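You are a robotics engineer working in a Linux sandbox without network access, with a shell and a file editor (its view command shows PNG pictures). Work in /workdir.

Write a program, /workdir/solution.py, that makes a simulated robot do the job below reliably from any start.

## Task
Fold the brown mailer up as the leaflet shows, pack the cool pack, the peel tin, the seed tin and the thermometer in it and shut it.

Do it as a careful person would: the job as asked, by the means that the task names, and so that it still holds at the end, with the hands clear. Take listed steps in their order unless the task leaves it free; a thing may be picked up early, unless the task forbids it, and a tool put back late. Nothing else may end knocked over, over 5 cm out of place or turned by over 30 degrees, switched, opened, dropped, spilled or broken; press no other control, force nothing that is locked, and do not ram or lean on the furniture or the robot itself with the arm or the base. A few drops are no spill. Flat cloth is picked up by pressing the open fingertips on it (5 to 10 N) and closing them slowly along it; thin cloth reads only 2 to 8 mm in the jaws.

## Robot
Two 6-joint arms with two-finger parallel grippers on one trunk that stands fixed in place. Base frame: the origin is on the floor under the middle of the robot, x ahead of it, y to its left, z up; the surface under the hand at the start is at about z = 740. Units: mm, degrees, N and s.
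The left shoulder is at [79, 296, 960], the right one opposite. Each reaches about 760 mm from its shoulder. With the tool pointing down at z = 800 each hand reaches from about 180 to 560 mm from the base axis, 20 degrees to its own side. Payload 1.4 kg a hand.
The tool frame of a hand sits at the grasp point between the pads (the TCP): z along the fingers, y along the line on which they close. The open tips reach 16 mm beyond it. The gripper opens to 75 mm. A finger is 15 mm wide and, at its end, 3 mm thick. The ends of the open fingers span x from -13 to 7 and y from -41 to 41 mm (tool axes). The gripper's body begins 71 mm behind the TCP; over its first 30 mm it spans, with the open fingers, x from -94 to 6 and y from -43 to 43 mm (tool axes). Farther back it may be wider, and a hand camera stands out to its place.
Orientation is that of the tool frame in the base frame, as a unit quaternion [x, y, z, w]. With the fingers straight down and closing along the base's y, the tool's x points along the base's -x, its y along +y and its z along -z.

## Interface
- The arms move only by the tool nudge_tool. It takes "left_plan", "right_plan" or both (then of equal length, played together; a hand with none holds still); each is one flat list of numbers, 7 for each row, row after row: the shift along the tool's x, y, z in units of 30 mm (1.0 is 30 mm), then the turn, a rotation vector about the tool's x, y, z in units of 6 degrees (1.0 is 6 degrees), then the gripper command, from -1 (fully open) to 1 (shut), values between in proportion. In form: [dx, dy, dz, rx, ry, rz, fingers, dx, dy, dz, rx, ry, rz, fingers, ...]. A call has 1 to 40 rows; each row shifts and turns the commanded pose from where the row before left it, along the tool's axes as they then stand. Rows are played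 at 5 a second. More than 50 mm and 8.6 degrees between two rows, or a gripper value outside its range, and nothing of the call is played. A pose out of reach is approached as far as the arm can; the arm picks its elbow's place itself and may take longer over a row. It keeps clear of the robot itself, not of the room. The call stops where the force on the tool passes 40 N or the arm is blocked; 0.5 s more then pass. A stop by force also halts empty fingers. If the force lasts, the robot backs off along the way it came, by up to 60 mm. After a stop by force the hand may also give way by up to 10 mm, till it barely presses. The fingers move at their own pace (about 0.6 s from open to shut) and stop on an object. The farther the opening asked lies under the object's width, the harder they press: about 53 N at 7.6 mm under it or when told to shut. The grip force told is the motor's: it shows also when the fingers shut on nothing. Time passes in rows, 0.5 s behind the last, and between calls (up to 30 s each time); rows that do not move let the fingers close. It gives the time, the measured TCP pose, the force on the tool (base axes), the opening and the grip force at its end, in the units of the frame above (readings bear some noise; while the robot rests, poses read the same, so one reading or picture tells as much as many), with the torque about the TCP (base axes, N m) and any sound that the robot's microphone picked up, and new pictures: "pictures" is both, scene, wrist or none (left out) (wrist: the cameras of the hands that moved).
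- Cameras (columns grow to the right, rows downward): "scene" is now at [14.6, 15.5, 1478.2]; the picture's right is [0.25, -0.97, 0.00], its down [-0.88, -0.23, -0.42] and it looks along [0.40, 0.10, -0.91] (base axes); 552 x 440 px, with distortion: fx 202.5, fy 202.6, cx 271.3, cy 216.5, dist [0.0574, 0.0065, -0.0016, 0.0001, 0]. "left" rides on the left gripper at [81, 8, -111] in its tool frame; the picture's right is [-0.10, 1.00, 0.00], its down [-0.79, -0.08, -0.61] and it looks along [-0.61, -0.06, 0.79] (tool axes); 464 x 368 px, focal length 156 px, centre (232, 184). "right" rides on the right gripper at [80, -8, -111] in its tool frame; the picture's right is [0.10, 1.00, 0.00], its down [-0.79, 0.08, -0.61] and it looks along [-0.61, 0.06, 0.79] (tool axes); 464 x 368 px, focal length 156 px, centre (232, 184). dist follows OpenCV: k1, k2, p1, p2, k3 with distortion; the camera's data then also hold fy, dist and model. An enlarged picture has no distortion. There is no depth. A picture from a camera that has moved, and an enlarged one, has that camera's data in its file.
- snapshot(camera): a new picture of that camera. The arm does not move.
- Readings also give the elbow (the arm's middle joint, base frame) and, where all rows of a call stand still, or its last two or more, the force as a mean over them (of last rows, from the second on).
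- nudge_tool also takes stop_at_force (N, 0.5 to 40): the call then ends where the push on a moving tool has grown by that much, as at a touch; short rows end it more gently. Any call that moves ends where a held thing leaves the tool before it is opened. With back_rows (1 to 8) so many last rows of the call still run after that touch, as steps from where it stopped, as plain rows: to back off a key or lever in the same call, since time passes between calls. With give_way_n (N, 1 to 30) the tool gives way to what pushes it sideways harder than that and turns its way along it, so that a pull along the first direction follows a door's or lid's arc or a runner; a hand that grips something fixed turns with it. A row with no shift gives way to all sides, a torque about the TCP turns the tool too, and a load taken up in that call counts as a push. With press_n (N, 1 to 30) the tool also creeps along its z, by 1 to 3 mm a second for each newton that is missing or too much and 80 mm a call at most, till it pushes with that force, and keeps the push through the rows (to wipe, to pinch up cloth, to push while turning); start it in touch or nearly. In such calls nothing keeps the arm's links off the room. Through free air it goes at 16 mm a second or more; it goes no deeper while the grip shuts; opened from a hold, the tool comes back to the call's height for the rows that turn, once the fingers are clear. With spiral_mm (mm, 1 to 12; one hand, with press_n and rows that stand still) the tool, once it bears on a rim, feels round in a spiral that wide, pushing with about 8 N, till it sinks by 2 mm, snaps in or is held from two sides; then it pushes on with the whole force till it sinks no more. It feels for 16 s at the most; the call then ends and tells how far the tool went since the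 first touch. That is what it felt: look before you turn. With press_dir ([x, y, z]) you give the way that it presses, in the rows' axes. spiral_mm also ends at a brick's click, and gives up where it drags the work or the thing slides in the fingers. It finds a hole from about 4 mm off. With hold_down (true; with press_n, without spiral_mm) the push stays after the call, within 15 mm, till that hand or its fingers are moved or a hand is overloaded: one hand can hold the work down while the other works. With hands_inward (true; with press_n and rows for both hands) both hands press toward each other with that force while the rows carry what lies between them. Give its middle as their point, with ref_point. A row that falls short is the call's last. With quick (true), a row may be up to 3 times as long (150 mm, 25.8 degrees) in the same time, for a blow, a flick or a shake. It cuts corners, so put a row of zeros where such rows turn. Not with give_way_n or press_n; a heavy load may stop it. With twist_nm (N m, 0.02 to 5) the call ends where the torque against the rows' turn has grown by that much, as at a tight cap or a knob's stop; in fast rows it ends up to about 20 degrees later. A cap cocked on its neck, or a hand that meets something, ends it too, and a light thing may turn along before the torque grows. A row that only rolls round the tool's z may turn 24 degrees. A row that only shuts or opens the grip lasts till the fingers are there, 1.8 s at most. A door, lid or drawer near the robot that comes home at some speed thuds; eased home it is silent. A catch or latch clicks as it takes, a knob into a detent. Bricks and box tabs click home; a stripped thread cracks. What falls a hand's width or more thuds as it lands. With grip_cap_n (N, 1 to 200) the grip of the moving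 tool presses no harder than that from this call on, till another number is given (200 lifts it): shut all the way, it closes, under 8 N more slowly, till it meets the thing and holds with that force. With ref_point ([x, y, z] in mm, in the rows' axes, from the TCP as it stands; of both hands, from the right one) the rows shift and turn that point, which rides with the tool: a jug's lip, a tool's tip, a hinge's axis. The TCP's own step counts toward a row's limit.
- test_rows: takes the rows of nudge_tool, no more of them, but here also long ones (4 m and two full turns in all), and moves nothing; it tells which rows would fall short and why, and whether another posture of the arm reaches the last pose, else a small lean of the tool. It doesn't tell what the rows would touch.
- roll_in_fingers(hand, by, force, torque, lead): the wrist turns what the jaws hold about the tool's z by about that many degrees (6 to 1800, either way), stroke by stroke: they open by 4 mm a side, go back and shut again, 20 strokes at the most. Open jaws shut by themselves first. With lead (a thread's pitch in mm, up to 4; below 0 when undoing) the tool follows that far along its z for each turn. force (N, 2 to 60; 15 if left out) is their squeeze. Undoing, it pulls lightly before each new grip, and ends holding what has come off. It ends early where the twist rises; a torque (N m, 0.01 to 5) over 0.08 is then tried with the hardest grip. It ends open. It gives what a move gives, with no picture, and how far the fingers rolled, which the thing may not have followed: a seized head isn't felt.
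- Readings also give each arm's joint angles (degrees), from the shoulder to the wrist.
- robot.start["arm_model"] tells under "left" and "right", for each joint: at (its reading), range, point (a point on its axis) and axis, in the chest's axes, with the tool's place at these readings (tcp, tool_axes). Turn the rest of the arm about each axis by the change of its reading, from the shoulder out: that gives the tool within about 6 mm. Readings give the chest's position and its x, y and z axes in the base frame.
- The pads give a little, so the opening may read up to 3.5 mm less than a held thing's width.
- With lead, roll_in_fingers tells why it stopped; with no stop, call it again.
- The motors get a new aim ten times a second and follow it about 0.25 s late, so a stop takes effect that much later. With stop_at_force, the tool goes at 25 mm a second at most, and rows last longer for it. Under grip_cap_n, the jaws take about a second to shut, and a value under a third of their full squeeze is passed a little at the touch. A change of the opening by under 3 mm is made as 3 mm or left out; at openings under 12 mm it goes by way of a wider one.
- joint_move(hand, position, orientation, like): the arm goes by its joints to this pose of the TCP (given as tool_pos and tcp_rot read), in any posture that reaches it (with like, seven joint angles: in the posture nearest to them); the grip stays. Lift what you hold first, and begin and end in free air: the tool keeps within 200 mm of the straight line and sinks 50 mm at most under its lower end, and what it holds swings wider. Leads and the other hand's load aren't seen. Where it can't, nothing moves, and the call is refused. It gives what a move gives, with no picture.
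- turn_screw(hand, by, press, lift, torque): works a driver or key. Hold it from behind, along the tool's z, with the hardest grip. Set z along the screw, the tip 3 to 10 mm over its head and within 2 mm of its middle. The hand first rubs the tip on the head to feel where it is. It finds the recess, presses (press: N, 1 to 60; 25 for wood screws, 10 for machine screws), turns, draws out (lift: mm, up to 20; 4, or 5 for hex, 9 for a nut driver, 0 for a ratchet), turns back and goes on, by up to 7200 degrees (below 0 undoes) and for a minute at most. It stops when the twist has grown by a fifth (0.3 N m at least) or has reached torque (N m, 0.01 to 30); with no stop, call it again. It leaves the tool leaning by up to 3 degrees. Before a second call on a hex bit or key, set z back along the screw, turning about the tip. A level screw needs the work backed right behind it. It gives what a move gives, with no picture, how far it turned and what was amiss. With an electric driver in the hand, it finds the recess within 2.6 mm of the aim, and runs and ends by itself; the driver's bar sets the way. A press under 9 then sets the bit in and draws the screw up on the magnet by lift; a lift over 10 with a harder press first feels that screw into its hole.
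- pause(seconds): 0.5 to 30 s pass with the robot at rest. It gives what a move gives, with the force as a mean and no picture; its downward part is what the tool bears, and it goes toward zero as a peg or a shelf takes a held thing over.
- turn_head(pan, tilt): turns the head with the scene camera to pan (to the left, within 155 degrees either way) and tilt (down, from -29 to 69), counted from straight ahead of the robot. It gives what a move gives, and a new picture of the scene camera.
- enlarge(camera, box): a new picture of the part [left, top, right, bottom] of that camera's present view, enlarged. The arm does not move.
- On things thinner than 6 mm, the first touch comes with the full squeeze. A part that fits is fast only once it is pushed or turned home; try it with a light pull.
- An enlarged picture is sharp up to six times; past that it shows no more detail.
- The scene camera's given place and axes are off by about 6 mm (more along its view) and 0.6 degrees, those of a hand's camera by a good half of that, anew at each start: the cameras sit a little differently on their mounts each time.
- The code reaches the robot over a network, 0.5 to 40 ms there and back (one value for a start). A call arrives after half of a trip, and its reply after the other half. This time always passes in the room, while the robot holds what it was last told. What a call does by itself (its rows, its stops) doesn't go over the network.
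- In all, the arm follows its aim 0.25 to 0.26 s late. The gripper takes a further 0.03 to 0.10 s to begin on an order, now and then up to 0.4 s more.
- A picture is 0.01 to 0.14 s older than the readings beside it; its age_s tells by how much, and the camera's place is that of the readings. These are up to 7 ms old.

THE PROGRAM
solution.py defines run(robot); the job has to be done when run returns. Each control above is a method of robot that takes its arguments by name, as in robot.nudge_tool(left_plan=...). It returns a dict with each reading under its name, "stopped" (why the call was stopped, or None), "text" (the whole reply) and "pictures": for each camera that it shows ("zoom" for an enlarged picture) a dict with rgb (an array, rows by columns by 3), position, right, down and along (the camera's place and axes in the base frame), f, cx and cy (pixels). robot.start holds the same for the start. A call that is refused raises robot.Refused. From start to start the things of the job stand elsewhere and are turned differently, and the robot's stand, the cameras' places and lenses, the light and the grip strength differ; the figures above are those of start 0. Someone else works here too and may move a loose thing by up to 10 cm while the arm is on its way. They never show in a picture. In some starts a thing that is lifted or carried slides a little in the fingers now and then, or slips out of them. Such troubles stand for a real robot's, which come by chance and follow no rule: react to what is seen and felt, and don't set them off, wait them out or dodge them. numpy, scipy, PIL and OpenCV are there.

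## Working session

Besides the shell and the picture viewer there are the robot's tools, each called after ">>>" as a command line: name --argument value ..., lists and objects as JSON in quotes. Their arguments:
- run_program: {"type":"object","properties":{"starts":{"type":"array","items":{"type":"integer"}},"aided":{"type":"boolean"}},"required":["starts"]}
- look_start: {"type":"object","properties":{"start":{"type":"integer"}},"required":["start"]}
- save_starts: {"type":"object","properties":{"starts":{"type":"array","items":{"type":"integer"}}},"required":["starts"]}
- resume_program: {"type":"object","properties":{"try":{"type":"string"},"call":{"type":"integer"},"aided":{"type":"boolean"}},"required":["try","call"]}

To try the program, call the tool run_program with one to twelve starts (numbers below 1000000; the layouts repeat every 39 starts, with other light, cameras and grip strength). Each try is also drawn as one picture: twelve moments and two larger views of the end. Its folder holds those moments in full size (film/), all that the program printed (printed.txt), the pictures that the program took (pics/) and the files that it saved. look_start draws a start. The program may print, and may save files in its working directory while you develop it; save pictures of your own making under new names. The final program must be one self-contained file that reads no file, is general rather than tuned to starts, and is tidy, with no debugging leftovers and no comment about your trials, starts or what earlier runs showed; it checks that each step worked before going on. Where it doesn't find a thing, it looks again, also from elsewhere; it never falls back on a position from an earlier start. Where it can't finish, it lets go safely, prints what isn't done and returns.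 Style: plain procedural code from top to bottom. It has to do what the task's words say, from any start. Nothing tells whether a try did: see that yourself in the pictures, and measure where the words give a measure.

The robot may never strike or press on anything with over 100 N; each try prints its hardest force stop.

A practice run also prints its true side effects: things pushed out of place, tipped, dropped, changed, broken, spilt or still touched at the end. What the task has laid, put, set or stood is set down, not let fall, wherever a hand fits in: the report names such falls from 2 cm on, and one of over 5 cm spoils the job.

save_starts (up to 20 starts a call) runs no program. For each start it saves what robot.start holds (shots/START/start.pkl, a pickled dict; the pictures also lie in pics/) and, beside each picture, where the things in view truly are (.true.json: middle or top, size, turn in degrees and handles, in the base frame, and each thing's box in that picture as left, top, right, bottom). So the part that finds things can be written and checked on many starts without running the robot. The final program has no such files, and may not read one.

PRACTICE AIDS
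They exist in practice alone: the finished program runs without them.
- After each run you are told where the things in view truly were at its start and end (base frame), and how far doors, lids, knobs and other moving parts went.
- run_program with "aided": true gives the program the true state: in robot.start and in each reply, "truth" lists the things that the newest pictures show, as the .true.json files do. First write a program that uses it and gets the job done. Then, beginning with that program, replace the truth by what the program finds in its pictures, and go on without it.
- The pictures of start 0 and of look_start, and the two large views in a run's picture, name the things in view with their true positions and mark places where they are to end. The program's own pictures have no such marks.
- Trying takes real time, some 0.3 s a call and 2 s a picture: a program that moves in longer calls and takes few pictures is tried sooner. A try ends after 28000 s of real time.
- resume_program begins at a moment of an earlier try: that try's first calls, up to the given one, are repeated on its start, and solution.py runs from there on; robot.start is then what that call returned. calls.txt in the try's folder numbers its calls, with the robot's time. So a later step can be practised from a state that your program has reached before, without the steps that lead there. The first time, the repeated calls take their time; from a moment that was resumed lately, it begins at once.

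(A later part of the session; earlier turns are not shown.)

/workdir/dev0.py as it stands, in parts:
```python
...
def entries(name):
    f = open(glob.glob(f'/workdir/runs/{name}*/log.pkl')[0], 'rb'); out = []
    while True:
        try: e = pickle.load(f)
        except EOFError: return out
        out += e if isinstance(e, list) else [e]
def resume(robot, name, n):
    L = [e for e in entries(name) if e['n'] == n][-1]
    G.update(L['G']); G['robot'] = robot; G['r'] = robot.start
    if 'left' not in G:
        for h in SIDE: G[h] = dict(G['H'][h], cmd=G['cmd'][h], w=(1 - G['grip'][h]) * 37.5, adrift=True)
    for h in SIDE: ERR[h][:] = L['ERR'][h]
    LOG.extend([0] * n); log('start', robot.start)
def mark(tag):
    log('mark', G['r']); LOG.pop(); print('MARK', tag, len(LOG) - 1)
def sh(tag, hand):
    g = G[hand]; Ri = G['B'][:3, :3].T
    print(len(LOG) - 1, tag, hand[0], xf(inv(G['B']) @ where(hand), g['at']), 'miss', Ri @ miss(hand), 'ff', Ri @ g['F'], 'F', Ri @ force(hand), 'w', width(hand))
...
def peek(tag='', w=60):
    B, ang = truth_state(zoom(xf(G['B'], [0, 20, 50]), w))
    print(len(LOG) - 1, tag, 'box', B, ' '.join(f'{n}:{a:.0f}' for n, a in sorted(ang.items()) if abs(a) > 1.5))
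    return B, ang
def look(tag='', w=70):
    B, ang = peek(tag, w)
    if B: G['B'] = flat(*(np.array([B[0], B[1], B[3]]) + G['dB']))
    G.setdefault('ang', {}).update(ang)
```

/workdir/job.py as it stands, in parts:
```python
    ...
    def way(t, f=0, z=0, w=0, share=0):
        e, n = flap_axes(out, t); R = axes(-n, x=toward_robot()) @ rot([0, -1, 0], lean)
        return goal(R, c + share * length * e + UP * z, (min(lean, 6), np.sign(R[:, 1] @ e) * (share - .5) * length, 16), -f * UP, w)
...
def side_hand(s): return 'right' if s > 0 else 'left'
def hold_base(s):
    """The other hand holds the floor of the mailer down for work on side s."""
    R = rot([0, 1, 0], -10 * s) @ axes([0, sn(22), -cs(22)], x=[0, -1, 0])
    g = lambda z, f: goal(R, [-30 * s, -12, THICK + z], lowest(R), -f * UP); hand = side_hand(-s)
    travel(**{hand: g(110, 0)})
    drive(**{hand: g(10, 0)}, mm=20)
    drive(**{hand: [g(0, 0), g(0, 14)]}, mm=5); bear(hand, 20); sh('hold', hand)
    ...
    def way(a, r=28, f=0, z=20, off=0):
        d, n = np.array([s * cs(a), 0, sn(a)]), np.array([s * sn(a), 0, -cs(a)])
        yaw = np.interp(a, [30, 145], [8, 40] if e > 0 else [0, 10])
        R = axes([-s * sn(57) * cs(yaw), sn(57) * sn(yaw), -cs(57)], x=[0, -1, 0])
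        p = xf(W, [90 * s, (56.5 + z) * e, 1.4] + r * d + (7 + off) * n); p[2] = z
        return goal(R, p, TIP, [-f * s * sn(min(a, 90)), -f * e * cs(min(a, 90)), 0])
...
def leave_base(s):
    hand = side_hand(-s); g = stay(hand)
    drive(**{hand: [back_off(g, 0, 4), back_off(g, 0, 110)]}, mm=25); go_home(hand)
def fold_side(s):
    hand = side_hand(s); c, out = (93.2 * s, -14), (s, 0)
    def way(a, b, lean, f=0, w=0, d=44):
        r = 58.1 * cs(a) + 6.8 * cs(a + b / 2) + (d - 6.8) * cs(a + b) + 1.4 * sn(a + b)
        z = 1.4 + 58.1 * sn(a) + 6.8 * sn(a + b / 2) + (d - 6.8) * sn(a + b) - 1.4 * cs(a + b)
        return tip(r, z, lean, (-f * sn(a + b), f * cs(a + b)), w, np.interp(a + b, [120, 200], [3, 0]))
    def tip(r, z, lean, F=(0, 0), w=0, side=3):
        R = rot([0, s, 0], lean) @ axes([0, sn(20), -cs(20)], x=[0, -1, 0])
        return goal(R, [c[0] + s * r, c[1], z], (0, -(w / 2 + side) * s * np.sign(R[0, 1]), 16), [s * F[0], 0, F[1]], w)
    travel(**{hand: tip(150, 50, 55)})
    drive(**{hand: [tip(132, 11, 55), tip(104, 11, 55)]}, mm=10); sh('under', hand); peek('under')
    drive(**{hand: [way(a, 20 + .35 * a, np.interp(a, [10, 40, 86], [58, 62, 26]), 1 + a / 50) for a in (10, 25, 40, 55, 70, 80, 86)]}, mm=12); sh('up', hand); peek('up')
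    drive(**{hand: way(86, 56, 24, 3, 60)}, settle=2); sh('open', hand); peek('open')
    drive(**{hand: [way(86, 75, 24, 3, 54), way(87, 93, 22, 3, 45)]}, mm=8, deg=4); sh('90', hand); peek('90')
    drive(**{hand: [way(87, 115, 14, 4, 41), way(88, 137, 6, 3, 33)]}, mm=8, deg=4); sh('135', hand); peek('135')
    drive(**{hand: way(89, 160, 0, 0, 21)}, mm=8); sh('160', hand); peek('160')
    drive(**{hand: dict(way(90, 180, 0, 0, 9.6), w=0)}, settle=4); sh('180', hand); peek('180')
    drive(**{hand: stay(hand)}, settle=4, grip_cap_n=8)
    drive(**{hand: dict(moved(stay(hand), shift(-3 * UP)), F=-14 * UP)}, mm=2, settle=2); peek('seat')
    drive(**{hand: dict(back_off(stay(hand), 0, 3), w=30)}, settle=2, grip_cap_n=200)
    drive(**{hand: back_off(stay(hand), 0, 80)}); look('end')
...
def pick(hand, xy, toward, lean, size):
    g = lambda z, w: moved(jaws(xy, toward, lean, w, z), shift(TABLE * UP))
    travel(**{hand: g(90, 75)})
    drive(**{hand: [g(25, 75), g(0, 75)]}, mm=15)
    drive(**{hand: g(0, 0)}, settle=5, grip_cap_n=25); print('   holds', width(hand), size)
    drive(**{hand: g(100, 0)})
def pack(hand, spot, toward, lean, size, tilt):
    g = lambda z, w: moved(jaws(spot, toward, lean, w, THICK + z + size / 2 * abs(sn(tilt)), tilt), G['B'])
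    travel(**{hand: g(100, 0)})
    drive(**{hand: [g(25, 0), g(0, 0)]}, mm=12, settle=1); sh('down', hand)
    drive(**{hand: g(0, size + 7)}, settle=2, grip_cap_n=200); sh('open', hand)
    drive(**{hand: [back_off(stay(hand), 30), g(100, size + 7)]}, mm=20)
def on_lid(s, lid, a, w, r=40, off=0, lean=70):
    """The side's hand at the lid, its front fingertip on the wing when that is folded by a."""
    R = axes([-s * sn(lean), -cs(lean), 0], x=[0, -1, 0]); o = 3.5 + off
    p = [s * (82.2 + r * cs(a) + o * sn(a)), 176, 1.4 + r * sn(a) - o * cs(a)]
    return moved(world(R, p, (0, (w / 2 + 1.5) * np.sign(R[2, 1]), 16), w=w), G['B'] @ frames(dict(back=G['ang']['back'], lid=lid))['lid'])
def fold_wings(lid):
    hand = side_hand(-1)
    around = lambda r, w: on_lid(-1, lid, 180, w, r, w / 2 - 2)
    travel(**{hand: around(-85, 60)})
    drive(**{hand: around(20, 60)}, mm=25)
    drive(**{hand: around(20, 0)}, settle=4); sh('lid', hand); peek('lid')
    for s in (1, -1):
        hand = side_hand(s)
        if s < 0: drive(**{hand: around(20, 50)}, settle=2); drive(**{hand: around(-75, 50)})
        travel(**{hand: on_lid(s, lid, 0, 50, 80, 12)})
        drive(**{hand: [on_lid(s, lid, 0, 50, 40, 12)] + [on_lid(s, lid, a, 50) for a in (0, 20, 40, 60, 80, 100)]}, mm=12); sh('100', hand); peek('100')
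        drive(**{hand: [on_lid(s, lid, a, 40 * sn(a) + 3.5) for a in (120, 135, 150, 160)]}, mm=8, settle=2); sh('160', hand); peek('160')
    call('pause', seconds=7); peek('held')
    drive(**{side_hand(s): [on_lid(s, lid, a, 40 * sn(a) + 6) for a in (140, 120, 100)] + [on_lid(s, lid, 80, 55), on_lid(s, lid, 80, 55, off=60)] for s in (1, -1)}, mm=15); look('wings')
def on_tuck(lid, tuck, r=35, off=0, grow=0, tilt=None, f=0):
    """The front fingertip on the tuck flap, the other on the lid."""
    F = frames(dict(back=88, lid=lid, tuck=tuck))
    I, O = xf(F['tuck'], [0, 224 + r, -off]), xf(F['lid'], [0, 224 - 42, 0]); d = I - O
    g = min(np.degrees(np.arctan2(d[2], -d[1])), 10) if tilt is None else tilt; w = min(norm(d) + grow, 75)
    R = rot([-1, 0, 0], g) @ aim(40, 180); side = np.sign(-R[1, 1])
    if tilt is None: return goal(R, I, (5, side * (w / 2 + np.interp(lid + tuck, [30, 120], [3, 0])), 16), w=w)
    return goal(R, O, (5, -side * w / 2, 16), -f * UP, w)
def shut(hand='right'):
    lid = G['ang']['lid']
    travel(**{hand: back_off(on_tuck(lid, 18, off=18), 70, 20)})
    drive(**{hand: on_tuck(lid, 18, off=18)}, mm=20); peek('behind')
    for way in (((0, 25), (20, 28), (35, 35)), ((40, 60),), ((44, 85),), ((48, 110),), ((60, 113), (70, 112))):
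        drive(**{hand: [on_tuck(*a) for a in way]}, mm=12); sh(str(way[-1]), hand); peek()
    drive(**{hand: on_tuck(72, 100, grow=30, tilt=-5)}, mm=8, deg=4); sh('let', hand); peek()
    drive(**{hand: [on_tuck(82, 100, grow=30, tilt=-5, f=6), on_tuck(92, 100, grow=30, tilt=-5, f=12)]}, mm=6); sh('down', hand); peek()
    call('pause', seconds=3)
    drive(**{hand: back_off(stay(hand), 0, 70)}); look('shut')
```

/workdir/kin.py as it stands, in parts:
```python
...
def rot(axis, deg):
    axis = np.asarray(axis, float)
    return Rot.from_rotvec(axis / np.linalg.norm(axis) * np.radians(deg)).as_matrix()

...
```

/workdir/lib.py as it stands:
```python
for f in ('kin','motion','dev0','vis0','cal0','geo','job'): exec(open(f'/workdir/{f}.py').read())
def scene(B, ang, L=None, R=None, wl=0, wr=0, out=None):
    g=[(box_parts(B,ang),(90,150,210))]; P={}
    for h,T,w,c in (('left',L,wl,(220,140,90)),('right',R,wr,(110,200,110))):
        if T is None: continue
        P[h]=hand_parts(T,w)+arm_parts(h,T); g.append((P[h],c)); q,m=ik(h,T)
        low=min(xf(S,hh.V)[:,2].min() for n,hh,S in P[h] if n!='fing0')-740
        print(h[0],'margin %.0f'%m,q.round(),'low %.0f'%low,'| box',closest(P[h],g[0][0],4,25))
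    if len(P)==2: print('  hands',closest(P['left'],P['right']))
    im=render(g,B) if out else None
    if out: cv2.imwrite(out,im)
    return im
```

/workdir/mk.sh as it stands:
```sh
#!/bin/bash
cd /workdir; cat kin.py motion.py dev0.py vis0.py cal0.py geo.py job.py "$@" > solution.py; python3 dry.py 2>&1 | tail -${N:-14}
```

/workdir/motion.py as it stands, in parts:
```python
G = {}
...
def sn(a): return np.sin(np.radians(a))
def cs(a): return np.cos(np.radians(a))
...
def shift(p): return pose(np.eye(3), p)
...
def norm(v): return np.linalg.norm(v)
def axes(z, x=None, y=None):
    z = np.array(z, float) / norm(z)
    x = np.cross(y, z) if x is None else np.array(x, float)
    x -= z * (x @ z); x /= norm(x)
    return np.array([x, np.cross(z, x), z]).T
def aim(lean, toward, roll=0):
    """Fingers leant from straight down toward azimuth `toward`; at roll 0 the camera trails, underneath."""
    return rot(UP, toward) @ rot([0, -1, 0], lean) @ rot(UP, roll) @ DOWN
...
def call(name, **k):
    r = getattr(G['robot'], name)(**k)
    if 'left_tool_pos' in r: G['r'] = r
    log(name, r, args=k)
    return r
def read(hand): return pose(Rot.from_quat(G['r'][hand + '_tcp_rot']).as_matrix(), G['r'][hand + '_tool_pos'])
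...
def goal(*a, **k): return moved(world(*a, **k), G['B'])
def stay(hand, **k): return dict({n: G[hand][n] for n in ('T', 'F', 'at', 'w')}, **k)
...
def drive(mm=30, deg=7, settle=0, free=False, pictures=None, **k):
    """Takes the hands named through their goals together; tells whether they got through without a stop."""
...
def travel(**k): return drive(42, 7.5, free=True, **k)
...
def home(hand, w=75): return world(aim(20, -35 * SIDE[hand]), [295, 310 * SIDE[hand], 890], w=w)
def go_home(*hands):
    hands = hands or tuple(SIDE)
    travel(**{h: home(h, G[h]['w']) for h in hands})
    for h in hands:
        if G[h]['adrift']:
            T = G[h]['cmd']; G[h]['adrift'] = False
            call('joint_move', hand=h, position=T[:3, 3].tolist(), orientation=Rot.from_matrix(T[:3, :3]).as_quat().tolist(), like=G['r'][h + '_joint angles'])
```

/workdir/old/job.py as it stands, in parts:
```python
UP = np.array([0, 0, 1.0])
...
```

```bash
cd /workdir; python3 - <<'E'
s=open('job.py').read()
a=s.index("def fold_wings"); b=s.index("def on_tuck")
s=s[:a]+'''def fold_wings():
    lid = G['ang']['lid']
    g = lambda z, w: goal(aim(32, 90), [-35, -58, z], w=w)
    travel(left=g(100, 40), right=on_lid(1, lid, 0, 40, 80, 14, yaw=25))
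    drive(left=g(52, 40), mm=20)
    drive(left=g(52, 0), settle=3); sh('front', 'left')
    drive(right=[on_lid(1, lid, 0, 40, -6, 14, yaw=25), on_lid(1, 0, 0, 40, -6, yaw=15), on_lid(1, 27, 0, 40, -6, yaw=10)], mm=20, settle=8); peek('lid')
    drive(right=on_lid(1, 0, 0, 50, -6, 6, yaw=10), mm=20); peek('lid')
    for s in (1, -1):
        hand = side_hand(s); lid = 17
        if s < 0:
            drive(left=g(52, 40), settle=2); drive(left=g(100, 40)); go_home('left')
            travel(left=on_lid(s, lid, 0, 50, 80, 12))
        drive(**{hand: [on_lid(s, lid, 0, 50, 40, 16 if s > 0 else 12)] + [on_lid(s, lid, a, 50) for a in (0, 20, 40, 60, 80, 100)]}, mm=12); sh('100', hand); peek('100')
        drive(**{hand: [on_lid(s, lid, a, 40 * sn(a) + 3.5) for a in (120, 135, 150, 160)]}, mm=8, settle=2); sh('160', hand); look('160')
    call('pause', seconds=7); peek('held')
    drive(**{side_hand(s): [on_lid(s, lid, a, 40 * sn(a) + 6) for a in (140, 120, 100)] + [on_lid(s, lid - 5, 80, 55), on_lid(s, lid - 5, 80, 55, off=60)] for s in (1, -1)}, mm=15); look('wings')
    G['ang']['lid'] = 8
'''+s[b:]
s=s.replace("def on_lid(s, lid, a, w, r=40, off=0, lean=70):","def on_lid(s, lid, a, w, r=40, off=0, lean=70, yaw=5):")
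s=s.replace("R = axes([-s * sn(lean), -cs(lean), 0], x=[0, -1, 0]); o","R = axes([-s * sn(lean) * cs(yaw), -cs(lean), -sn(lean) * sn(yaw)], x=[0, -1, 0]); o")
s=s.replace("for way in (((0, 25), (20, 28), (35, 35)),","for way in (((20, 26), (35, 35)),")
s=s.replace("    travel(**{hand: g(100, 0)})\n    drive(**{hand: [g(25, 0), g(0, 0)]}","    travel(**{hand: [home(hand, 0), g(100, 0)]})\n    drive(**{hand: [g(25, 0), g(0, 0)]}")
open('job.py','w').write(s)
E
cat > e9.py <<'E'
def run(robot):
    resume(robot,'051',254);look()
    go_home('right');leave_base(1);hold_base(-1);fold_side(-1);go_home('left');leave_base(-1);look();mark('sides')
    G['ang'].update(outerL=90,topL=85,innerL=95,outerR=90,topR=85,innerR=95)
    pick('left',(483,480),34,25,50);pack('left',(44,4),90,25,50,-9);go_home('left');look();mark('pack')
    pick('left',(488,257),0,33,46);pack('left',(-46,28),90,33,46,9);go_home('left');look()
    pick('right',(605,-152),15,25,46);pack('right',(-46,-20),90,25,46,9);go_home('right');look()
    pick('right',(508,-346),70,15,60);pack('right',(-2,2),180,15,60,0);go_home('right');look();mark('packed')
    fold_wings();go_home();look();mark('wings')
    shut();go_home()
E
N=40 ./mk.sh e9.py
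```

```text
!! 257 {'leftbox': (4, ('body', 'fearL'), 0)}
!! 261 {'rightbox': (-7, ('body', 'innerR'), 3)}
!! 273 {'hands': (8, ('j5', 'j5'), 1)}
!! 284 {'rightbox': (-1, ('body', 'innerR'), 0)}
!! 312 {'rightbox': (5, ('body', 'front'), 9)}
!! 313 {'rightbox': (5, ('body', 'front'), 0)}
!! 352 {'right': (-12, [22.0, 58.0, 14.0, 100.0, 47.0, -63.0])}
!! 353 {'right': (-8, [23.0, 59.0, 14.0, 96.0, 47.0, -61.0])}
!! 355 {'right': (0, [28.0, 65.0, 14.0, 87.0, 49.0, -55.0]), 'rightbox': (-5, ('body', 'tuck'), 8)}
!! 357 {'rightbox': (-11, ('body', 'tuck'), 2)}
!! 359 {'rightbox': (-11, ('body', 'tuck'), 0)}
!! 361 {'rightbox': (1, ('body', 'tuck'), 0)}
dry run ok, calls 372
```

```bash
cd /workdir; python3 - <<'E'
s=open('job.py').read()
s=s.replace("""    g = min(np.degrees(np.arctan2(d[2], -d[1])), 10) if tilt is None else tilt; w = min(norm(d) + grow, 75)
    R = rot([-1, 0, 0], g) @ aim(40, 180); side""","""    lean, most, wide = (np.interp(lid, [15, 40], v) for v in ([58, 40], [-20, 10], [10, 75]))
    g = min(np.degrees(np.arctan2(d[2], -d[1])), most) if tilt is None else tilt; w = min(norm(d) + grow, wide)
    R = rot([-1, 0, 0], g) @ aim(lean, 180); side""")
open('job.py','w').write(s)
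E
N=40 ./mk.sh e9.py
```

```text
!! 257 {'leftbox': (4, ('body', 'fearL'), 0)}
!! 261 {'rightbox': (-7, ('body', 'innerR'), 3)}
!! 273 {'hands': (8, ('j5', 'j5'), 1)}
!! 284 {'rightbox': (-1, ('body', 'innerR'), 0)}
!! 312 {'rightbox': (5, ('body', 'front'), 9)}
!! 313 {'rightbox': (5, ('body', 'front'), 0)}
!! 355 {'rightbox': (-5, ('body', 'tuck'), 6)}
!! 357 {'rightbox': (-11, ('body', 'tuck'), 2)}
!! 359 {'rightbox': (-12, ('body', 'tuck'), 0)}
!! 361 {'rightbox': (1, ('body', 'tuck'), 0)}
dry run ok, calls 372
```

>>> resume_program --try "051_start24" --call 254 --aided true

```text
start 24: the program ran to its end; ended at 615 s after 120 calls; force stops 0; side effects: none; picture: runs/052_start24/film.png
truly, at the start (base frame, mm): brown mailer middle [415.0, -8.0, 741.0], turned -72.0 degrees; cool pack middle [483.0, 480.0, 749.0], turned -146.0 degrees; brown mailer inside top [419.0, -6.0, 743.0], turned -72.0 degrees; peel tin middle [507.0, 230.0, 749.0], turned -20.0 degrees; seed tin middle [605.0, -152.0, 749.0], turned -138.0 degrees; thermometer middle [508.0, -346.0, 748.0], turned -20.0 degrees; brown mailer right front ear middle [372.0, -143.0, 741.0], turned to -0.0 degrees (shut 90.0, open 0.0); brown mailer left inner wall middle [357.0, 170.0, 741.0], turned to 0.0 degrees (shut 90.0, open 0.0); brown mailer right inner wall middle [474.0, -185.0, 741.0], turned to 0.0 degrees (shut 90.0, open 0.0); brown mailer right wall top middle [464.0, -155.0, 741.0], turned to 0.0 degrees (shut 90.0, open 0.0); brown mailer left wall top middle [367.0, 139.0, 741.0], turned to 0.0 degrees (shut 90.0, open 0.0); brown mailer right outer wall middle [454.0, -124.0, 741.0], turned to -0.0 degrees (shut 90.0, open 0.0)
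truly, at the end (base frame, mm): brown mailer middle [406.0, -3.0, 741.0], turned -63.0 degrees; cool pack middle [431.0, -44.0, 752.0], turned -152.0 degrees; brown mailer inside top [410.0, -2.0, 743.0], turned -63.0 degrees; peel tin middle [410.0, 60.0, 752.0], turned -28.0 degrees; seed tin middle [369.0, 35.0, 752.0], turned -127.0 degrees; thermometer middle [410.0, -4.0, 751.0], turned 27.0 degrees; brown mailer left wall top middle [341.0, 123.0, 776.0], turned to 56.8 degrees (shut 90.0, open 0.0); brown mailer left lid wing middle [375.0, 96.0, 839.0], turned to -16.3 degrees (shut 90.0, open 0.0); brown mailer left inner wall middle [353.0, 101.0, 793.0], turned to 61.9 degrees (shut 90.0, open 0.0); brown mailer left outer wall middle [352.0, 102.0, 757.0], turned to 32.2 degrees (shut 90.0, open 0.0); brown mailer left back ear middle [393.0, 94.0, 770.0], turned to 82.3 degrees (shut 90.0, open 0.0); brown mailer right lid wing middle [469.0, -86.0, 839.0], turned to -16.9 degrees (shut 90.0, open 0.0); brown mailer left front ear middle [337.0, 64.0, 769.0], turned to 86.3 degrees (shut 90.0, open 0.0); brown mailer right wall top middle [448.0, -84.0, 800.0], turned to 83.8 degrees (shut 90.0, open 0.0); brown mailer tuck flap middle [364.0, -25.0, 884.0], turned to -3.9 degrees (shut 90.0, open 0.0); brown mailer right outer wall middle [449.0, -87.0, 771.0], turned to 89.5 degrees (shut 90.0, open 0.0)
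truly, parts that move: brown mailer right front ear turns from 90 (shut) to 0 (open) degrees: -0 at the start, -0 to 89.7 on the way, 89.5 at the end; brown mailer left inner wall turns from 90 (shut) to 0 (open) degrees: 0 at the start, 0 to 89.4 on the way, 61.9 at the end; brown mailer right inner wall turns from 90 (shut) to 0 (open) degrees: 0 at the start, 0 to 111.6 on the way, 95.4 at the end; brown mailer right wall top turns from 90 (shut) to 0 (open) degrees: 0 at the start, 0 to 87.6 on the way, 83.8 at the end; brown mailer left wall top turns from 90 (shut) to 0 (open) degrees: 0 at the start, -0.4 to 98.6 on the way, 56.8 at the end; brown mailer right outer wall turns from 90 (shut) to 0 (open) degrees: -0 at the start, -0 to 90.2 on the way, 89.5 at the end; brown mailer front wall turns from 90 (shut) to 0 (open) degrees: 85.4 at the start, 85.4 to 91.3 on the way, 91.2 at the end; brown mailer left front ear turns from 90 (shut) to 0 (open) degrees: 86.1 at the start, 86 to 90.1 on the way, 86.3 at the end
f [0. 0. 0.] F [-0.6 -3.4  1.9] w 16.9
345 160 box (391.0, 5.0, 741.0, -76.0, 0) bearL:87 innerL:50 innerR:99 lid:3 outerR:90 topL:50 topR:80 tuck:18 wingL:2 wingR:5
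347 held box (391.0, 5.0, 741.0, -76.0, 0) bearL:87 innerL:50 innerR:99 lid:3 outerR:90 topL:50 topR:80 tuck:18 wingL:2 wingR:5
349 wings box (388.0, -14.0, 741.0, -62.0, 0) bearL:86 fearR:90 innerL:49 innerR:99 outerL:42 outerR:90 topL:49 topR:80 wingR:5
351  box (388.0, -14.0, 741.0, -62.0, 0) bearL:86 fearL:87 fearR:90 innerL:49 innerR:99 outerL:42 outerR:90 topL:49 topR:80
MARK wings 351
354 behind box (388.0, -14.0, 741.0, -62.0, 0) back:91 bearL:86 innerL:49 innerR:99 lid:-5 outerR:90 topR:80 tuck:18 wingR:5
355 (35, 35) r [ -4.9 -27.  169.2] miss [ 4.9 -6.1 -3.6] ff [0. 0. 0.] F [-1.2 -6.4  1.7] w 61.9
356  box (388.0, -14.0, 741.0, -62.0, 0) back:91 front:91 innerL:50 innerR:99 lid:8 outerR:90 topR:80 tuck:21 wingL:-3 wingR:5
357 (40, 60) r [ -5.6 -52.2 150.9] miss [ 5.6  8.4 -8.8] ff [0. 0. 0.] F [ 1.1 -1.1  4.8] w 68.1
358  box (391.0, -12.0, 741.0, -63.0, 0) back:86 fearR:90 front:91 innerL:57 innerR:99 lid:38 topR:80 tuck:25 wingR:5
STOPPED 359 stopped in row 2 (right hand): the held thing left the tool; the commanded pose is now the
359 (44, 85) r [ -3.4 -61.3 130.5] miss [0. 0. 0.] ff [0. 0. 0.] F [1.2 1.  2.3] w 59.3
360  box (392.0, -11.0, 741.0, -63.0, 0) back:86 fearR:90 front:91 innerR:99 lid:55 outerR:90 topR:80 tuck:-17 wingL:-2 wingR:5
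361 (48, 110) r [ -5.4 -48.8 109.2] miss [ 5.4 13.  -5.2] ff [0. 0. 0.] F [1.7 2.1 4.7] w 47.3
362  box (409.0, 0.0, 741.0, -63.0, 0) fearL:87 fearR:90 front:91 innerR:99 lid:64 outerR:90 topR:80 tuck:-14 wingL:-2 wingR:-4
363 (70, 112) r [ -4.7 -35.8  71.2] miss [ 4.7 -8.7 -5.9] ff [0. 0. 0.] F [1.3 3.4 2.3] w 46.3
364  box (416.0, 3.0, 741.0, -64.0, 0) back:86 fearL:87 fearR:90 front:91 innerR:98 lid:74 outerR:90 topR:82 tuck:-3 wingL:-18 wingR:-16
365 let r [-3.6 13.7 90.8] miss [  3.6 -18.3  -7.1] ff [0. 0. 0.] F [-0.4 -1.8  4.4] w 74.9
366  box (410.0, 0.0, 741.0, -64.0, 0) back:86 fearL:87 fearR:90 front:91 innerR:98 lid:71 outerR:90 topR:82 tuck:-2 wingL:-11 wingR:-13
367 down r [-5.7  1.8 62. ] miss [  5.7 -10.9  -1.3] ff [  0.   0. -12.] F [ 0.9 -0.7 10.5] w 74.9
368  box (408.0, -1.0, 741.0, -63.0, 0) back:86 fearL:86 fearR:90 front:91 innerR:95 lid:91 outerR:89 topR:84 tuck:-25 wingL:-30 wingR:-34
371 shut box (407.0, -2.0, 741.0, -63.0, 0) fearL:86 fearR:90 front:91 innerR:95 lid:53 outerR:90 topR:84 tuck:-5 wingL:-16 wingR:-17
```

```bash
cd /workdir; head -62 runs/052_start24/printed.txt | cut -c1-170; ls runs/052_start24/L*.png | xargs -n1 basename | tr '\n' ' '
```

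```text
255  box (393.0, 14.0, 741.0, -88.0, 0) back:88 bearL:82 fearL:86 fearR:90 front:88 innerR:99 outerR:90 topR:80
261 hold r [ 32.1 -15.4   0.7] miss [-2.1  3.4  2.1] ff [  0.   0. -14.] F [ 1.9 -2.1 21.4] w 0.0
263 under l [-198.4  -17.6   10.5] miss [1.2 3.6 0.5] ff [0. 0. 0.] F [-1.1  1.2 -3.9] w 0.0
264 under box (394.0, 14.0, 741.0, -88.0, 0) back:88 bearL:82 fearL:86 fearR:90 front:88 innerL:20 innerR:99 outerL:2 outerR:90 topL:2 topR:80
265 up l [-65.2 -14.3  94.9] miss [-3.8  0.3 -2.4] ff [ 1.9  0.  -2. ] F [-2.4 -3.7  2.3] w 0.0
266 up box (394.0, 14.0, 741.0, -88.0, 0) back:88 bearL:90 fearL:90 fearR:90 front:88 innerL:34 innerR:99 outerL:90 outerR:90 topL:11 topR:80
267 open l [-65.1 -13.7  90. ] miss [-1.  -0.3 -0.4] ff [ 1.8  0.  -2.4] F [-1.5 -2.2  5.2] w 60.3
268 open box (394.0, 14.0, 741.0, -88.0, 0) back:88 bearL:90 fearL:90 fearR:90 front:88 innerL:39 innerR:99 outerL:90 outerR:90 topL:13 topR:80
269 90 l [-57.7 -14.5  64.3] miss [3.3 0.5 1.4] ff [ 0. -0. -3.] F [-3.3 -3.2  3.6] w 45.2
270 90 box (394.0, 14.0, 741.0, -88.0, 0) back:88 bearL:90 fearL:90 fearR:90 front:88 innerL:51 innerR:99 outerL:90 outerR:90 topL:45 topR:80
271 135 l [-62.9 -14.7  36.1] miss [1.2 0.7 0.8] ff [-2.1  0.  -2.1] F [-2.3 -2.7  2.7] w 32.8
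272 135 box (394.0, 14.0, 741.0, -88.0, 0) back:88 bearL:89 fearL:89 fearR:90 front:88 innerL:50 innerR:99 outerL:88 outerR:90 topL:90 topR:80
273 160 l [-72.9 -15.   32. ] miss [ 0.   1.  -5.5] ff [0. 0. 0.] F [-4.2 -4.7 16.9] w 19.5
274 160 box (394.0, 14.0, 741.0, -88.0, 0) back:88 bearL:90 fearL:90 fearR:90 front:88 innerL:60 innerR:99 outerL:90 outerR:90 topL:99 topR:80
275 180 l [-82.8 -14.8  30.1] miss [-2.2  0.8 -7.8] ff [0. 0. 0.] F [-4.4 -5.8 27.9] w 14.6
276 180 box (394.0, 14.0, 741.0, -88.0, 0) back:88 bearL:90 fearL:90 fearR:90 front:88 innerL:89 innerR:99 outerL:90 outerR:90 topL:78 topR:80
279 seat box (394.0, 14.0, 741.0, -88.0, 0) back:88 bearL:89 fearL:89 fearR:90 front:88 innerL:88 innerR:99 outerL:89 outerR:90 topL:80 topR:80
282 end box (394.0, 14.0, 741.0, -88.0, 0) back:88 bearL:85 fearL:86 fearR:90 front:88 innerL:50 innerR:99 outerL:51 outerR:90 topL:50 topR:80
286  box (394.0, 14.0, 741.0, -88.0, 0) bearL:85 fearL:86 fearR:90 innerL:50 innerR:99 outerL:51 outerR:90 topL:50 topR:80
MARK sides 286
   holds 49.7 50
292 down l [42.5  2.3 18.9] miss [ 1.5  1.7 -1.2] ff [0. 0. 0.] F [0.5 0.5 4.1] w 49.7
293 open l [42.6  2.3 18.4] miss [ 1.4  1.7 -0.7] ff [0. 0. 0.] F [-1.4 -1.   3.5] w 56.7
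296  box (394.0, 14.0, 741.0, -88.0, 0) bearL:85 fearL:86 fearR:90 innerL:50 innerR:99 outerL:51 outerR:90 topL:50 topR:80
MARK pack 296
   holds 44.2 46
302 down l [-48.5  28.1  18.5] miss [ 2.5 -0.1 -1.1] ff [0. 0. 0.] F [ 1.6 -1.   2.7] w 44.2
303 open l [-48.3  27.8  18.4] miss [ 2.3  0.2 -1. ] ff [0. 0. 0.] F [-0.1 -0.1  3.3] w 53.3
306  box (394.0, 14.0, 741.0, -88.0, 0) bearL:83 fearL:86 fearR:90 innerL:50 innerR:99 outerL:41 outerR:90 topL:49 topR:80
   holds 43.7 46
312 down r [-42.9 -23.8  18.7] miss [-3.1  3.8 -1.3] ff [0. 0. 0.] F [ 3.5 -3.9  9. ] w 43.7
313 open r [-43.7 -22.9  18.2] miss [-2.3  2.9 -0.8] ff [0. 0. 0.] F [ 5.5 -6.4  7.9] w 52.8
316  box (394.0, 14.0, 741.0, -88.0, 0) bearL:83 fearL:86 fearR:90 innerL:50 innerR:99 outerL:41 outerR:90 topL:49 topR:80
   holds 59.3 60
322 down r [-5.5  2.1 20.2] miss [ 3.5 -0.1 -6.4] ff [0. 0. 0.] F [-0.2 -1.6 10.1] w 59.5
323 open r [-6.5  1.9 21.1] miss [ 4.5  0.1 -7.3] ff [0. 0. 0.] F [ 0.8 -1.8  0.4] w 67.3
326  box (394.0, 14.0, 741.0, -88.0, 0) bearL:83 fearL:86 fearR:90 innerL:50 innerR:99 outerL:41 outerR:90 topL:49 topR:80
MARK packed 326
329 front l [-34.9 -52.5  55.9] miss [-0.1 -5.5 -3.9] ff [0. 0. 0.] F [-0.3 -0.8  6.9] w 0.0
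331 lid box (389.0, 56.0, 742.0, -87.0, 1) back:91 bearL:87 fearL:87 fearR:90 front:91 innerL:49 innerR:99 lid:7 outerR:90 topR:80 wingR:21
333 lid box (390.0, 59.0, 741.0, -85.0, 0) back:91 bearL:87 fearL:87 fearR:90 front:91 innerL:49 innerR:99 lid:-2 outerR:90 topR:80 wingR:8
334 100 r [ 78.8   2.4 108.4] miss [-0.1  1.8  0.1] ff [0. 0. 0.] F [1.2 0.4 1.9] w 50.2
335 100 box (390.0, 60.0, 741.0, -85.0, 0) back:91 bearL:87 fearL:87 fearR:90 front:91 innerL:49 innerR:99 lid:-4 outerR:90 topR:80 wingR:7
336 160 r [ 45.3  24.7 114.6] miss [ 0.5  1.7 -0.2] ff [0. 0. 0.] F [ 1.6 -4.4  2.5] w 16.9
337 160 box (390.0, 60.0, 741.0, -85.0, 0) back:91 fearL:87 fearR:90 front:91 innerL:49 innerR:99 lid:-5 outerR:90 topR:80 tuck:18 wingR:6
342 100 l [-79.6  -0.1 110.5] miss [ 0.9 -2.  -5.3] ff [0. 0. 0.] F [-2.4  1.3  4.8] w 50.2
343 100 box (389.0, 33.0, 741.0, -81.0, 0) bearL:87 innerL:49 innerR:99 lid:2 outerL:42 outerR:90 topL:49 topR:80 wingL:3 wingR:5
344 160 l [-47.5  22.8 114.5] miss [ 1.6 -3.1 -2.1] ff [0. 0. 0.] F [-0.6 -3.4  1.9] w 16.9
345 160 box (391.0, 5.0, 741.0, -76.0, 0) bearL:87 innerL:50 innerR:99 lid:3 outerR:90 topL:50 topR:80 tuck:18 wingL:2 wingR:5
347 held box (391.0, 5.0, 741.0, -76.0, 0) bearL:87 innerL:50 innerR:99 lid:3 outerR:90 topL:50 topR:80 tuck:18 wingL:2 wingR:5
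349 wings box (388.0, -14.0, 741.0, -62.0, 0) bearL:86 fearR:90 innerL:49 innerR:99 outerL:42 outerR:90 topL:49 topR:80 wingR:5
351  box (388.0, -14.0, 741.0, -62.0, 0) bearL:86 fearL:87 fearR:90 innerL:49 innerR:99 outerL:42 outerR:90 topL:49 topR:80
MARK wings 351
354 behind box (388.0, -14.0, 741.0, -62.0, 0) back:91 bearL:86 innerL:49 innerR:99 lid:-5 outerR:90 topR:80 tuck:18 wingR:5
355 (35, 35) r [ -4.9 -27.  169.2] miss [ 4.9 -6.1 -3.6] ff [0. 0. 0.] F [-1.2 -6.4  1.7] w 61.9
356  box (388.0, -14.0, 741.0, -62.0, 0) back:91 front:91 innerL:50 innerR:99 lid:8 outerR:90 topR:80 tuck:21 wingL:-3 wingR:5
357 (40, 60) r [ -5.6 -52.2 150.9] miss [ 5.6  8.4 -8.8] ff [0. 0. 0.] F [ 1.1 -1.1  4.8] w 68.1
358  box (391.0, -12.0, 741.0, -63.0, 0) back:86 fearR:90 front:91 innerL:57 innerR:99 lid:38 topR:80 tuck:25 wingR:5
STOPPED 359 stopped in row 2 (right hand): the held thing left the tool; the commanded pose is now the
359 (44, 85) r [ -3.4 -61.3 130.5] miss [0. 0. 0.] ff [0. 0. 0.] F [1.2 1.  2.3] w 59.3
360  box (392.0, -11.0, 741.0, -63.0, 0) back:86 fearR:90 front:91 innerR:99 lid:55 outerR:90 topR:80 tuck:-17 wingL:-2 wingR:5
361 (48, 110) r [ -5.4 -48.8 109.2] miss [ 5.4 13.  -5.2] ff [0. 0. 0.] F [1.7 2.1 4.7] w 47.3
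L254_zoom.png L255_zoom.png L264_zoom.png L266_zoom.png L268_zoom.png L270_zoom.png L272_zoom.png L274_zoom.png L276_zoom.png L279_zoom.png L282_zoom.png L286_zoom.png L296_zoom.png L306_zoom.png L316_zoom.png L326_zoom.png L331_zoom.png L333_zoom.png L335_zoom.png L337_zoom.png L343_zoom.png L345_zoom.png L347_zoom.png L349_zoom.png L351_zoom.png L354_zoom.png L356_zoom.png L358_zoom.png L360_zoom.png L362_zoom.png L364_zoom.png L366_zoom.png L368_zoom.png L371_zoom.png 
```

```bash
cd /workdir; python3 - <<'E'
s=open('job.py').read()
a=s.index("    drive(**{hand: [way(87, 115"); b=s.index("    drive(**{hand: stay(hand)}, settle=4, grip_cap_n=8)")
s=s[:a]+'''    drive(**{hand: [way(87, 115, 14, 3, 39, 42), tip(-28, 42, 6, w=31, side=0)]}, mm=8, deg=4); sh('135', hand); peek('135')
    drive(**{hand: tip(-16, 39, 0, w=19, side=0)}, mm=8); sh('160', hand); peek('160')
    drive(**{hand: dict(tip(-8.2, 39, 0, w=9.6, side=0), w=0)}, settle=4); sh('180', hand); peek('180')
'''+s[b:]
s=s.replace("shift(-3 * UP)), F=-14 * UP)","shift(-7 * UP)), F=-14 * UP)")
s=s.replace("goal(aim(32, 90), [-35, -58, z], w=w)","goal(aim(35, 0), [-55, -57.5, z], w=w)").replace("g(52, ","g(42, ").replace("on_lid(1, 27, 0","on_lid(1, 24, 0")
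s=s.replace("    G['ang']['lid'] = 8\n","")
s=s.replace("off=18","off=30")
open('job.py','w').write(s)
E
cat > e9.py <<'E'
def run(robot):
    resume(robot,'052',261);look()
    fold_side(-1);go_home('left');leave_base(-1);look();mark('sides')
    if G['ang']['outerL']<80: return
    pick('left',(483,480),34,25,50);pack('left',(44,4),90,25,50,-9);go_home('left')
    pick('left',(488,257),0,33,46);pack('left',(-46,28),90,33,46,9);go_home('left')
    pick('right',(605,-152),15,25,46);pack('right',(-46,-20),90,25,46,9);go_home('right')
    pick('right',(508,-346),70,15,60);pack('right',(-2,2),180,15,60,0);go_home('right');look();mark('packed')
    fold_wings();go_home();look();mark('wings')
E
N=40 ./mk.sh e9.py
```

```text
!! 285 {'rightbox': (-1, ('body', 'innerR'), 0)}
dry run ok, calls 287
```

>>> resume_program --try "052_start24" --call 261 --aided true

```text
start 24: the program ran to its end; ended at 459 s after 26 calls; force stops 0; side effects: none; picture: runs/053_start24/film.png
truly, at the start (base frame, mm): brown mailer middle [415.0, -8.0, 741.0], turned -72.0 degrees; cool pack middle [483.0, 480.0, 749.0], turned -146.0 degrees; brown mailer inside top [419.0, -6.0, 743.0], turned -72.0 degrees; peel tin middle [507.0, 230.0, 749.0], turned -20.0 degrees; seed tin middle [605.0, -152.0, 749.0], turned -138.0 degrees; thermometer middle [508.0, -346.0, 748.0], turned -20.0 degrees; brown mailer right front ear middle [372.0, -143.0, 741.0], turned to -0.0 degrees (shut 90.0, open 0.0); brown mailer left inner wall middle [357.0, 170.0, 741.0], turned to 0.0 degrees (shut 90.0, open 0.0); brown mailer right inner wall middle [474.0, -185.0, 741.0], turned to 0.0 degrees (shut 90.0, open 0.0); brown mailer right wall top middle [464.0, -155.0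, 741.0], turned to 0.0 degrees (shut 90.0, open 0.0); brown mailer left wall top middle [367.0, 139.0, 741.0], turned to 0.0 degrees (shut 90.0, open 0.0); brown mailer right outer wall middle [454.0, -124.0, 741.0], turned to -0.0 degrees (shut 90.0, open 0.0)
truly, at the end (base frame, mm): brown mailer middle [394.0, 14.0, 741.0], turned -88.0 degrees; cool pack middle [483.0, 480.0, 749.0], turned -146.0 degrees; brown mailer inside top [398.0, 14.0, 743.0], turned -88.0 degrees; peel tin middle [488.0, 257.0, 749.0], turned -55.0 degrees; seed tin middle [605.0, -152.0, 749.0], turned -138.0 degrees; thermometer middle [508.0, -346.0, 748.0], turned -20.0 degrees; brown mailer left wall top middle [389.0, 144.0, 790.0], turned to 32.9 degrees (shut 90.0, open 0.0); brown mailer left inner wall middle [390.0, 119.0, 806.0], turned to 69.2 degrees (shut 90.0, open 0.0); brown mailer left outer wall middle [390.0, 126.0, 764.0], turned to 51.4 degrees (shut 90.0, open 0.0); brown mailer left front ear middle [358.0, 104.0, 770.0], turned to 86.4 degrees (shut 90.0, open 0.0); brown mailer right wall top middle [397.0, -76.0, 800.0], turned to 80.5 degrees (shut 90.0, open 0.0); brown mailer left lid wing middle [474.0, 120.0, 849.0], turned to 0.4 degrees (shut 90.0, open 0.0); brown mailer left back ear middle [423.0, 107.0, 770.0], turned to 85.0 degrees (shut 90.0, open 0.0); brown mailer right outer wall middle [397.0, -79.0, 771.0], turned to 89.6 degrees (shut 90.0, open 0.0); brown mailer right inner wall middle [397.0, -72.0, 772.0], turned to 98.7 degrees (shut 90.0, open 0.0); brown mailer right lid wing middle [482.0, -86.0, 849.0], turned to -0.2 degrees (shut 90.0, open 0.0)
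truly, parts that move: brown mailer right front ear turns from 90 (shut) to 0 (open) degrees: -0 at the start, -0 to 89.5 on the way, 89.5 at the end; brown mailer left inner wall turns from 90 (shut) to 0 (open) degrees: 0 at the start, 0 to 119.6 on the way, 69.2 at the end; brown mailer right inner wall turns from 90 (shut) to 0 (open) degrees: 0 at the start, 0 to 98.7 on the way, 98.7 at the end; brown mailer right wall top turns from 90 (shut) to 0 (open) degrees: 0 at the start, 0 to 80.5 on the way, 80.5 at the end; brown mailer left wall top turns from 90 (shut) to 0 (open) degrees: 0 at the start, -0.4 to 60.3 on the way, 32.9 at the end; brown mailer right outer wall turns from 90 (shut) to 0 (open) degrees: -0 at the start, -0 to 89.6 on the way, 89.6 at the end; brown mailer front wall turns from 90 (shut) to 0 (open) degrees: 87.9 at the start, 87.9 to 88 on the way, 88 at the end; brown mailer left front ear turns from 90 (shut) to 0 (open) degrees: 86 at the start, 86 to 90.1 on the way, 86.4 at the end
262  box (393.0, 14.0, 741.0, -88.0, 0) back:88 bearL:82 fearL:86 fearR:90 front:88 innerR:99 lid:-25 outerR:90 topR:80
264 under l [-198.8  -16.6   10.7] miss [1.6 2.6 0.3] ff [0. 0. 0.] F [-1.3  1.  -4. ] w 0.0
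265 under box (394.0, 14.0, 741.0, -88.0, 0) back:88 fearL:86 fearR:90 front:88 innerL:20 innerR:99 outerL:2 outerR:90 topL:2 topR:80
266 up l [-65.4 -14.7  94.9] miss [-3.5  0.7 -2.4] ff [ 1.9  0.  -2. ] F [-3.7 -4.6  2. ] w 0.0
267 up box (394.0, 14.0, 741.0, -88.0, 0) back:88 fearL:90 fearR:90 front:88 innerL:34 innerR:99 outerL:90 outerR:90 topL:11 topR:80
268 open l [-64.3 -13.5  90.7] miss [-1.7 -0.5 -1.1] ff [ 1.8  0.  -2.4] F [-0.6 -0.6  5. ] w 60.1
269 open box (394.0, 14.0, 741.0, -88.0, 0) back:88 fearL:90 fearR:90 front:88 innerL:39 innerR:99 outerL:90 outerR:90 topL:13 topR:80
270 90 l [-56.9 -14.5  64.9] miss [2.5 0.5 0.8] ff [ 0. -0. -3.] F [-3.9 -4.3  4.1] w 45.0
271 90 box (394.0, 14.0, 741.0, -88.0, 0) bearL:90 fearL:90 fearR:90 front:88 innerL:59 innerR:99 outerL:90 outerR:90 topL:36 topR:80
272 135 l [-62.5 -13.2  44.3] miss [-2.7 -0.8 -2.3] ff [0. 0. 0.] F [-3.4 -3.4  4.3] w 30.9
273 135 box (394.0, 14.0, 741.0, -88.0, 0) bearL:90 fearL:90 fearR:90 front:88 innerL:78 innerR:99 outerL:90 outerR:90 topL:55 topR:80
274 160 l [-75.9 -13.   40.6] miss [-1.3 -1.  -1.6] ff [0. 0. 0.] F [-4.  -3.5  3.4] w 17.7
275 160 box (394.0, 14.0, 741.0, -88.0, 0) bearL:89 fearL:89 fearR:90 front:88 innerL:102 innerR:99 outerL:89 outerR:90 topL:58 topR:80
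276 180 l [-85.1 -12.2  40.5] miss [ 0.1 -1.8 -1.5] ff [0. 0. 0.] F [2.8 2.8 3.7] w 8.3
277 180 box (394.0, 14.0, 741.0, -88.0, 0) bearL:90 fearL:90 fearR:90 front:88 innerL:120 innerR:99 outerL:90 outerR:90 topL:60 topR:80
280 seat box (394.0, 14.0, 741.0, -88.0, 0) bearL:90 fearL:90 fearR:90 front:88 innerL:119 innerR:99 outerL:90 outerR:90 topL:60 topR:80
283 end box (394.0, 14.0, 741.0, -88.0, 0) back:88 fearL:86 fearR:90 front:88 innerL:69 innerR:99 outerR:90 topL:33 topR:80
287  box (394.0, 14.0, 741.0, -88.0, 0) bearL:85 fearL:86 fearR:90 innerL:69 innerR:99 outerL:51 outerR:90 topL:33 topR:80
MARK sides 287
```

```bash
cd /workdir; cat t7.py; python3 t7.py 053 276 282;python3 t7.py 051 242 251; python3 - <<'E'
exec(open('lib.py').read())
for run,h in (('053','left'),('051','right')):
  for e in entries(run):
    if e['kind']=='nudge_tool' and (275<e['n']<283 or run=='051'): print(e['n'],e[h+'_grip_width'],e[h+'_finger_force'],e[h+'_contact_force'],e[h+'_tool_pos'],e['args'].get('grip_cap_n'))
E
```

```text
import sys
exec(open('lib.py').read())
for e in entries(sys.argv[1]):
    if int(sys.argv[2])<=e['n']<=int(sys.argv[3]) and 'left_tool_pos' in e:
        for h in SIDE: ERR[h][:]=e['ERR'][h]
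        G['r']=e
        print(e['n'],e['kind'][:5],'t %.0f'%e['time'],*[f"{h[0]} tip {xf(where(h),TIP)-[0,0,740]} F {force(h)} w {width(h):.0f}" for h in SIDE],truth_state(e)[0] or '')
276 nudge t 447 l tip [377.6 100.9  40.5] F [ 2.9 -2.7  3.7] w 8 r tip [384.9 -18.    3.3] F [-3.9 -2.5 22.1] w 0 (394.0, 14.0, 741.0, -88.0, 0)
278 nudge t 448 l tip [377.6 101.   40.5] F [ 3.2 -2.7  3.5] w 8 r tip [384.9 -18.    3.3] F [-4.  -2.7 21.8] w 0 (394.0, 14.0, 741.0, -88.0, 0)
279 nudge t 450 l tip [373.6 104.2  33.2] F [-3.5  1.4 29.7] w 8 r tip [385.3 -17.9   3.2] F [-2.8 -2.3 21. ] w 0 (394.0, 14.0, 741.0, -88.0, 0)
281 nudge t 452 l tip [374.6  99.3  33.2] F [ 2.1 -1.9 -2.9] w 30 r tip [384.9 -17.9   3.3] F [-3.6 -3.5 22.1] w 0 (394.0, 14.0, 741.0, -88.0, 0)
282 nudge t 453 l tip [377.3  98.9 117.1] F [-0.3 -1.1 -2.2] w 30 r tip [384.9 -17.9   3.3] F [-2.4 -3.  21.4] w 0 (394.0, 14.0, 741.0, -88.0, 0)
243 nudge t 411 l tip [382.6  40.2   2.9] F [-3.3  1.  20.3] w 0 r tip [384.5 -81.7  25.8] F [-5.7 -2.2 13.7] w 9 (393.0, 14.0, 741.0, -88.0, 0)
245 nudge t 413 l tip [382.5  40.2   2.9] F [-2.6  2.4 20.3] w 0 r tip [383.7 -81.8  15.2] F [-1.7  0.1 10. ] w 9 (393.0, 14.0, 741.0, -88.0, 0)
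247 nudge t 414 l tip [382.5  40.2   2.9] F [-3.4  3.  19.5] w 0 r tip [384.  -82.3  12.3] F [0.  0.7 9.3] w 9 (393.0, 14.0, 741.0, -88.0, 0)
249 nudge t 416 l tip [382.5  40.1   2.9] F [-2.6  2.  19.9] w 0 r tip [383.9 -82.1  11.8] F [-1.3  0.   9.4] w 9 (393.0, 14.0, 741.0, -88.0, 0)
251 nudge t 417 l tip [382.5  40.2   3. ] F [-2.4  2.2 20.6] w 0 r tip [382.1 -82.6  18.9] F [-1.6 -0.2 -3.9] w 30 (393.0, 14.0, 741.0, -88.0, 0)
276 8.3 29.0 [2.9, -2.7, 3.7] [371.6, 103.0, 794.6] None
278 8.3 29.5 [3.2, -2.7, 3.5] [371.6, 103.0, 794.6] 8
279 8.3 29.6 [-3.5, 1.4, 29.7] [367.5, 106.2, 787.3] None
281 30.4 0.5 [2.1, -1.9, -2.9] [368.7, 101.5, 787.4] 200
282 30.2 0.1 [-0.3, -1.1, -2.2] [371.7, 100.8, 871.1] None
243 9.1 10.4 [-5.7, -2.2, 13.7] [379.1, -73.6, 783.3] 8
245 9.4 6.3 [-1.7, 0.1, 10.0] [378.3, -73.7, 772.7] None
247 9.4 6.6 [0.0, 0.7, 9.3] [378.6, -74.3, 769.9] 5
249 9.4 5.9 [-1.3, 0.0, 9.4] [378.5, -74.1, 769.4] 3
251 30.4 0.0 [-1.6, -0.2, -3.9] [376.8, -74.5, 776.4] 200
253 30.4 0.2 [1.0, 0.4, -2.2] [382.5, -71.4, 840.0] None
```

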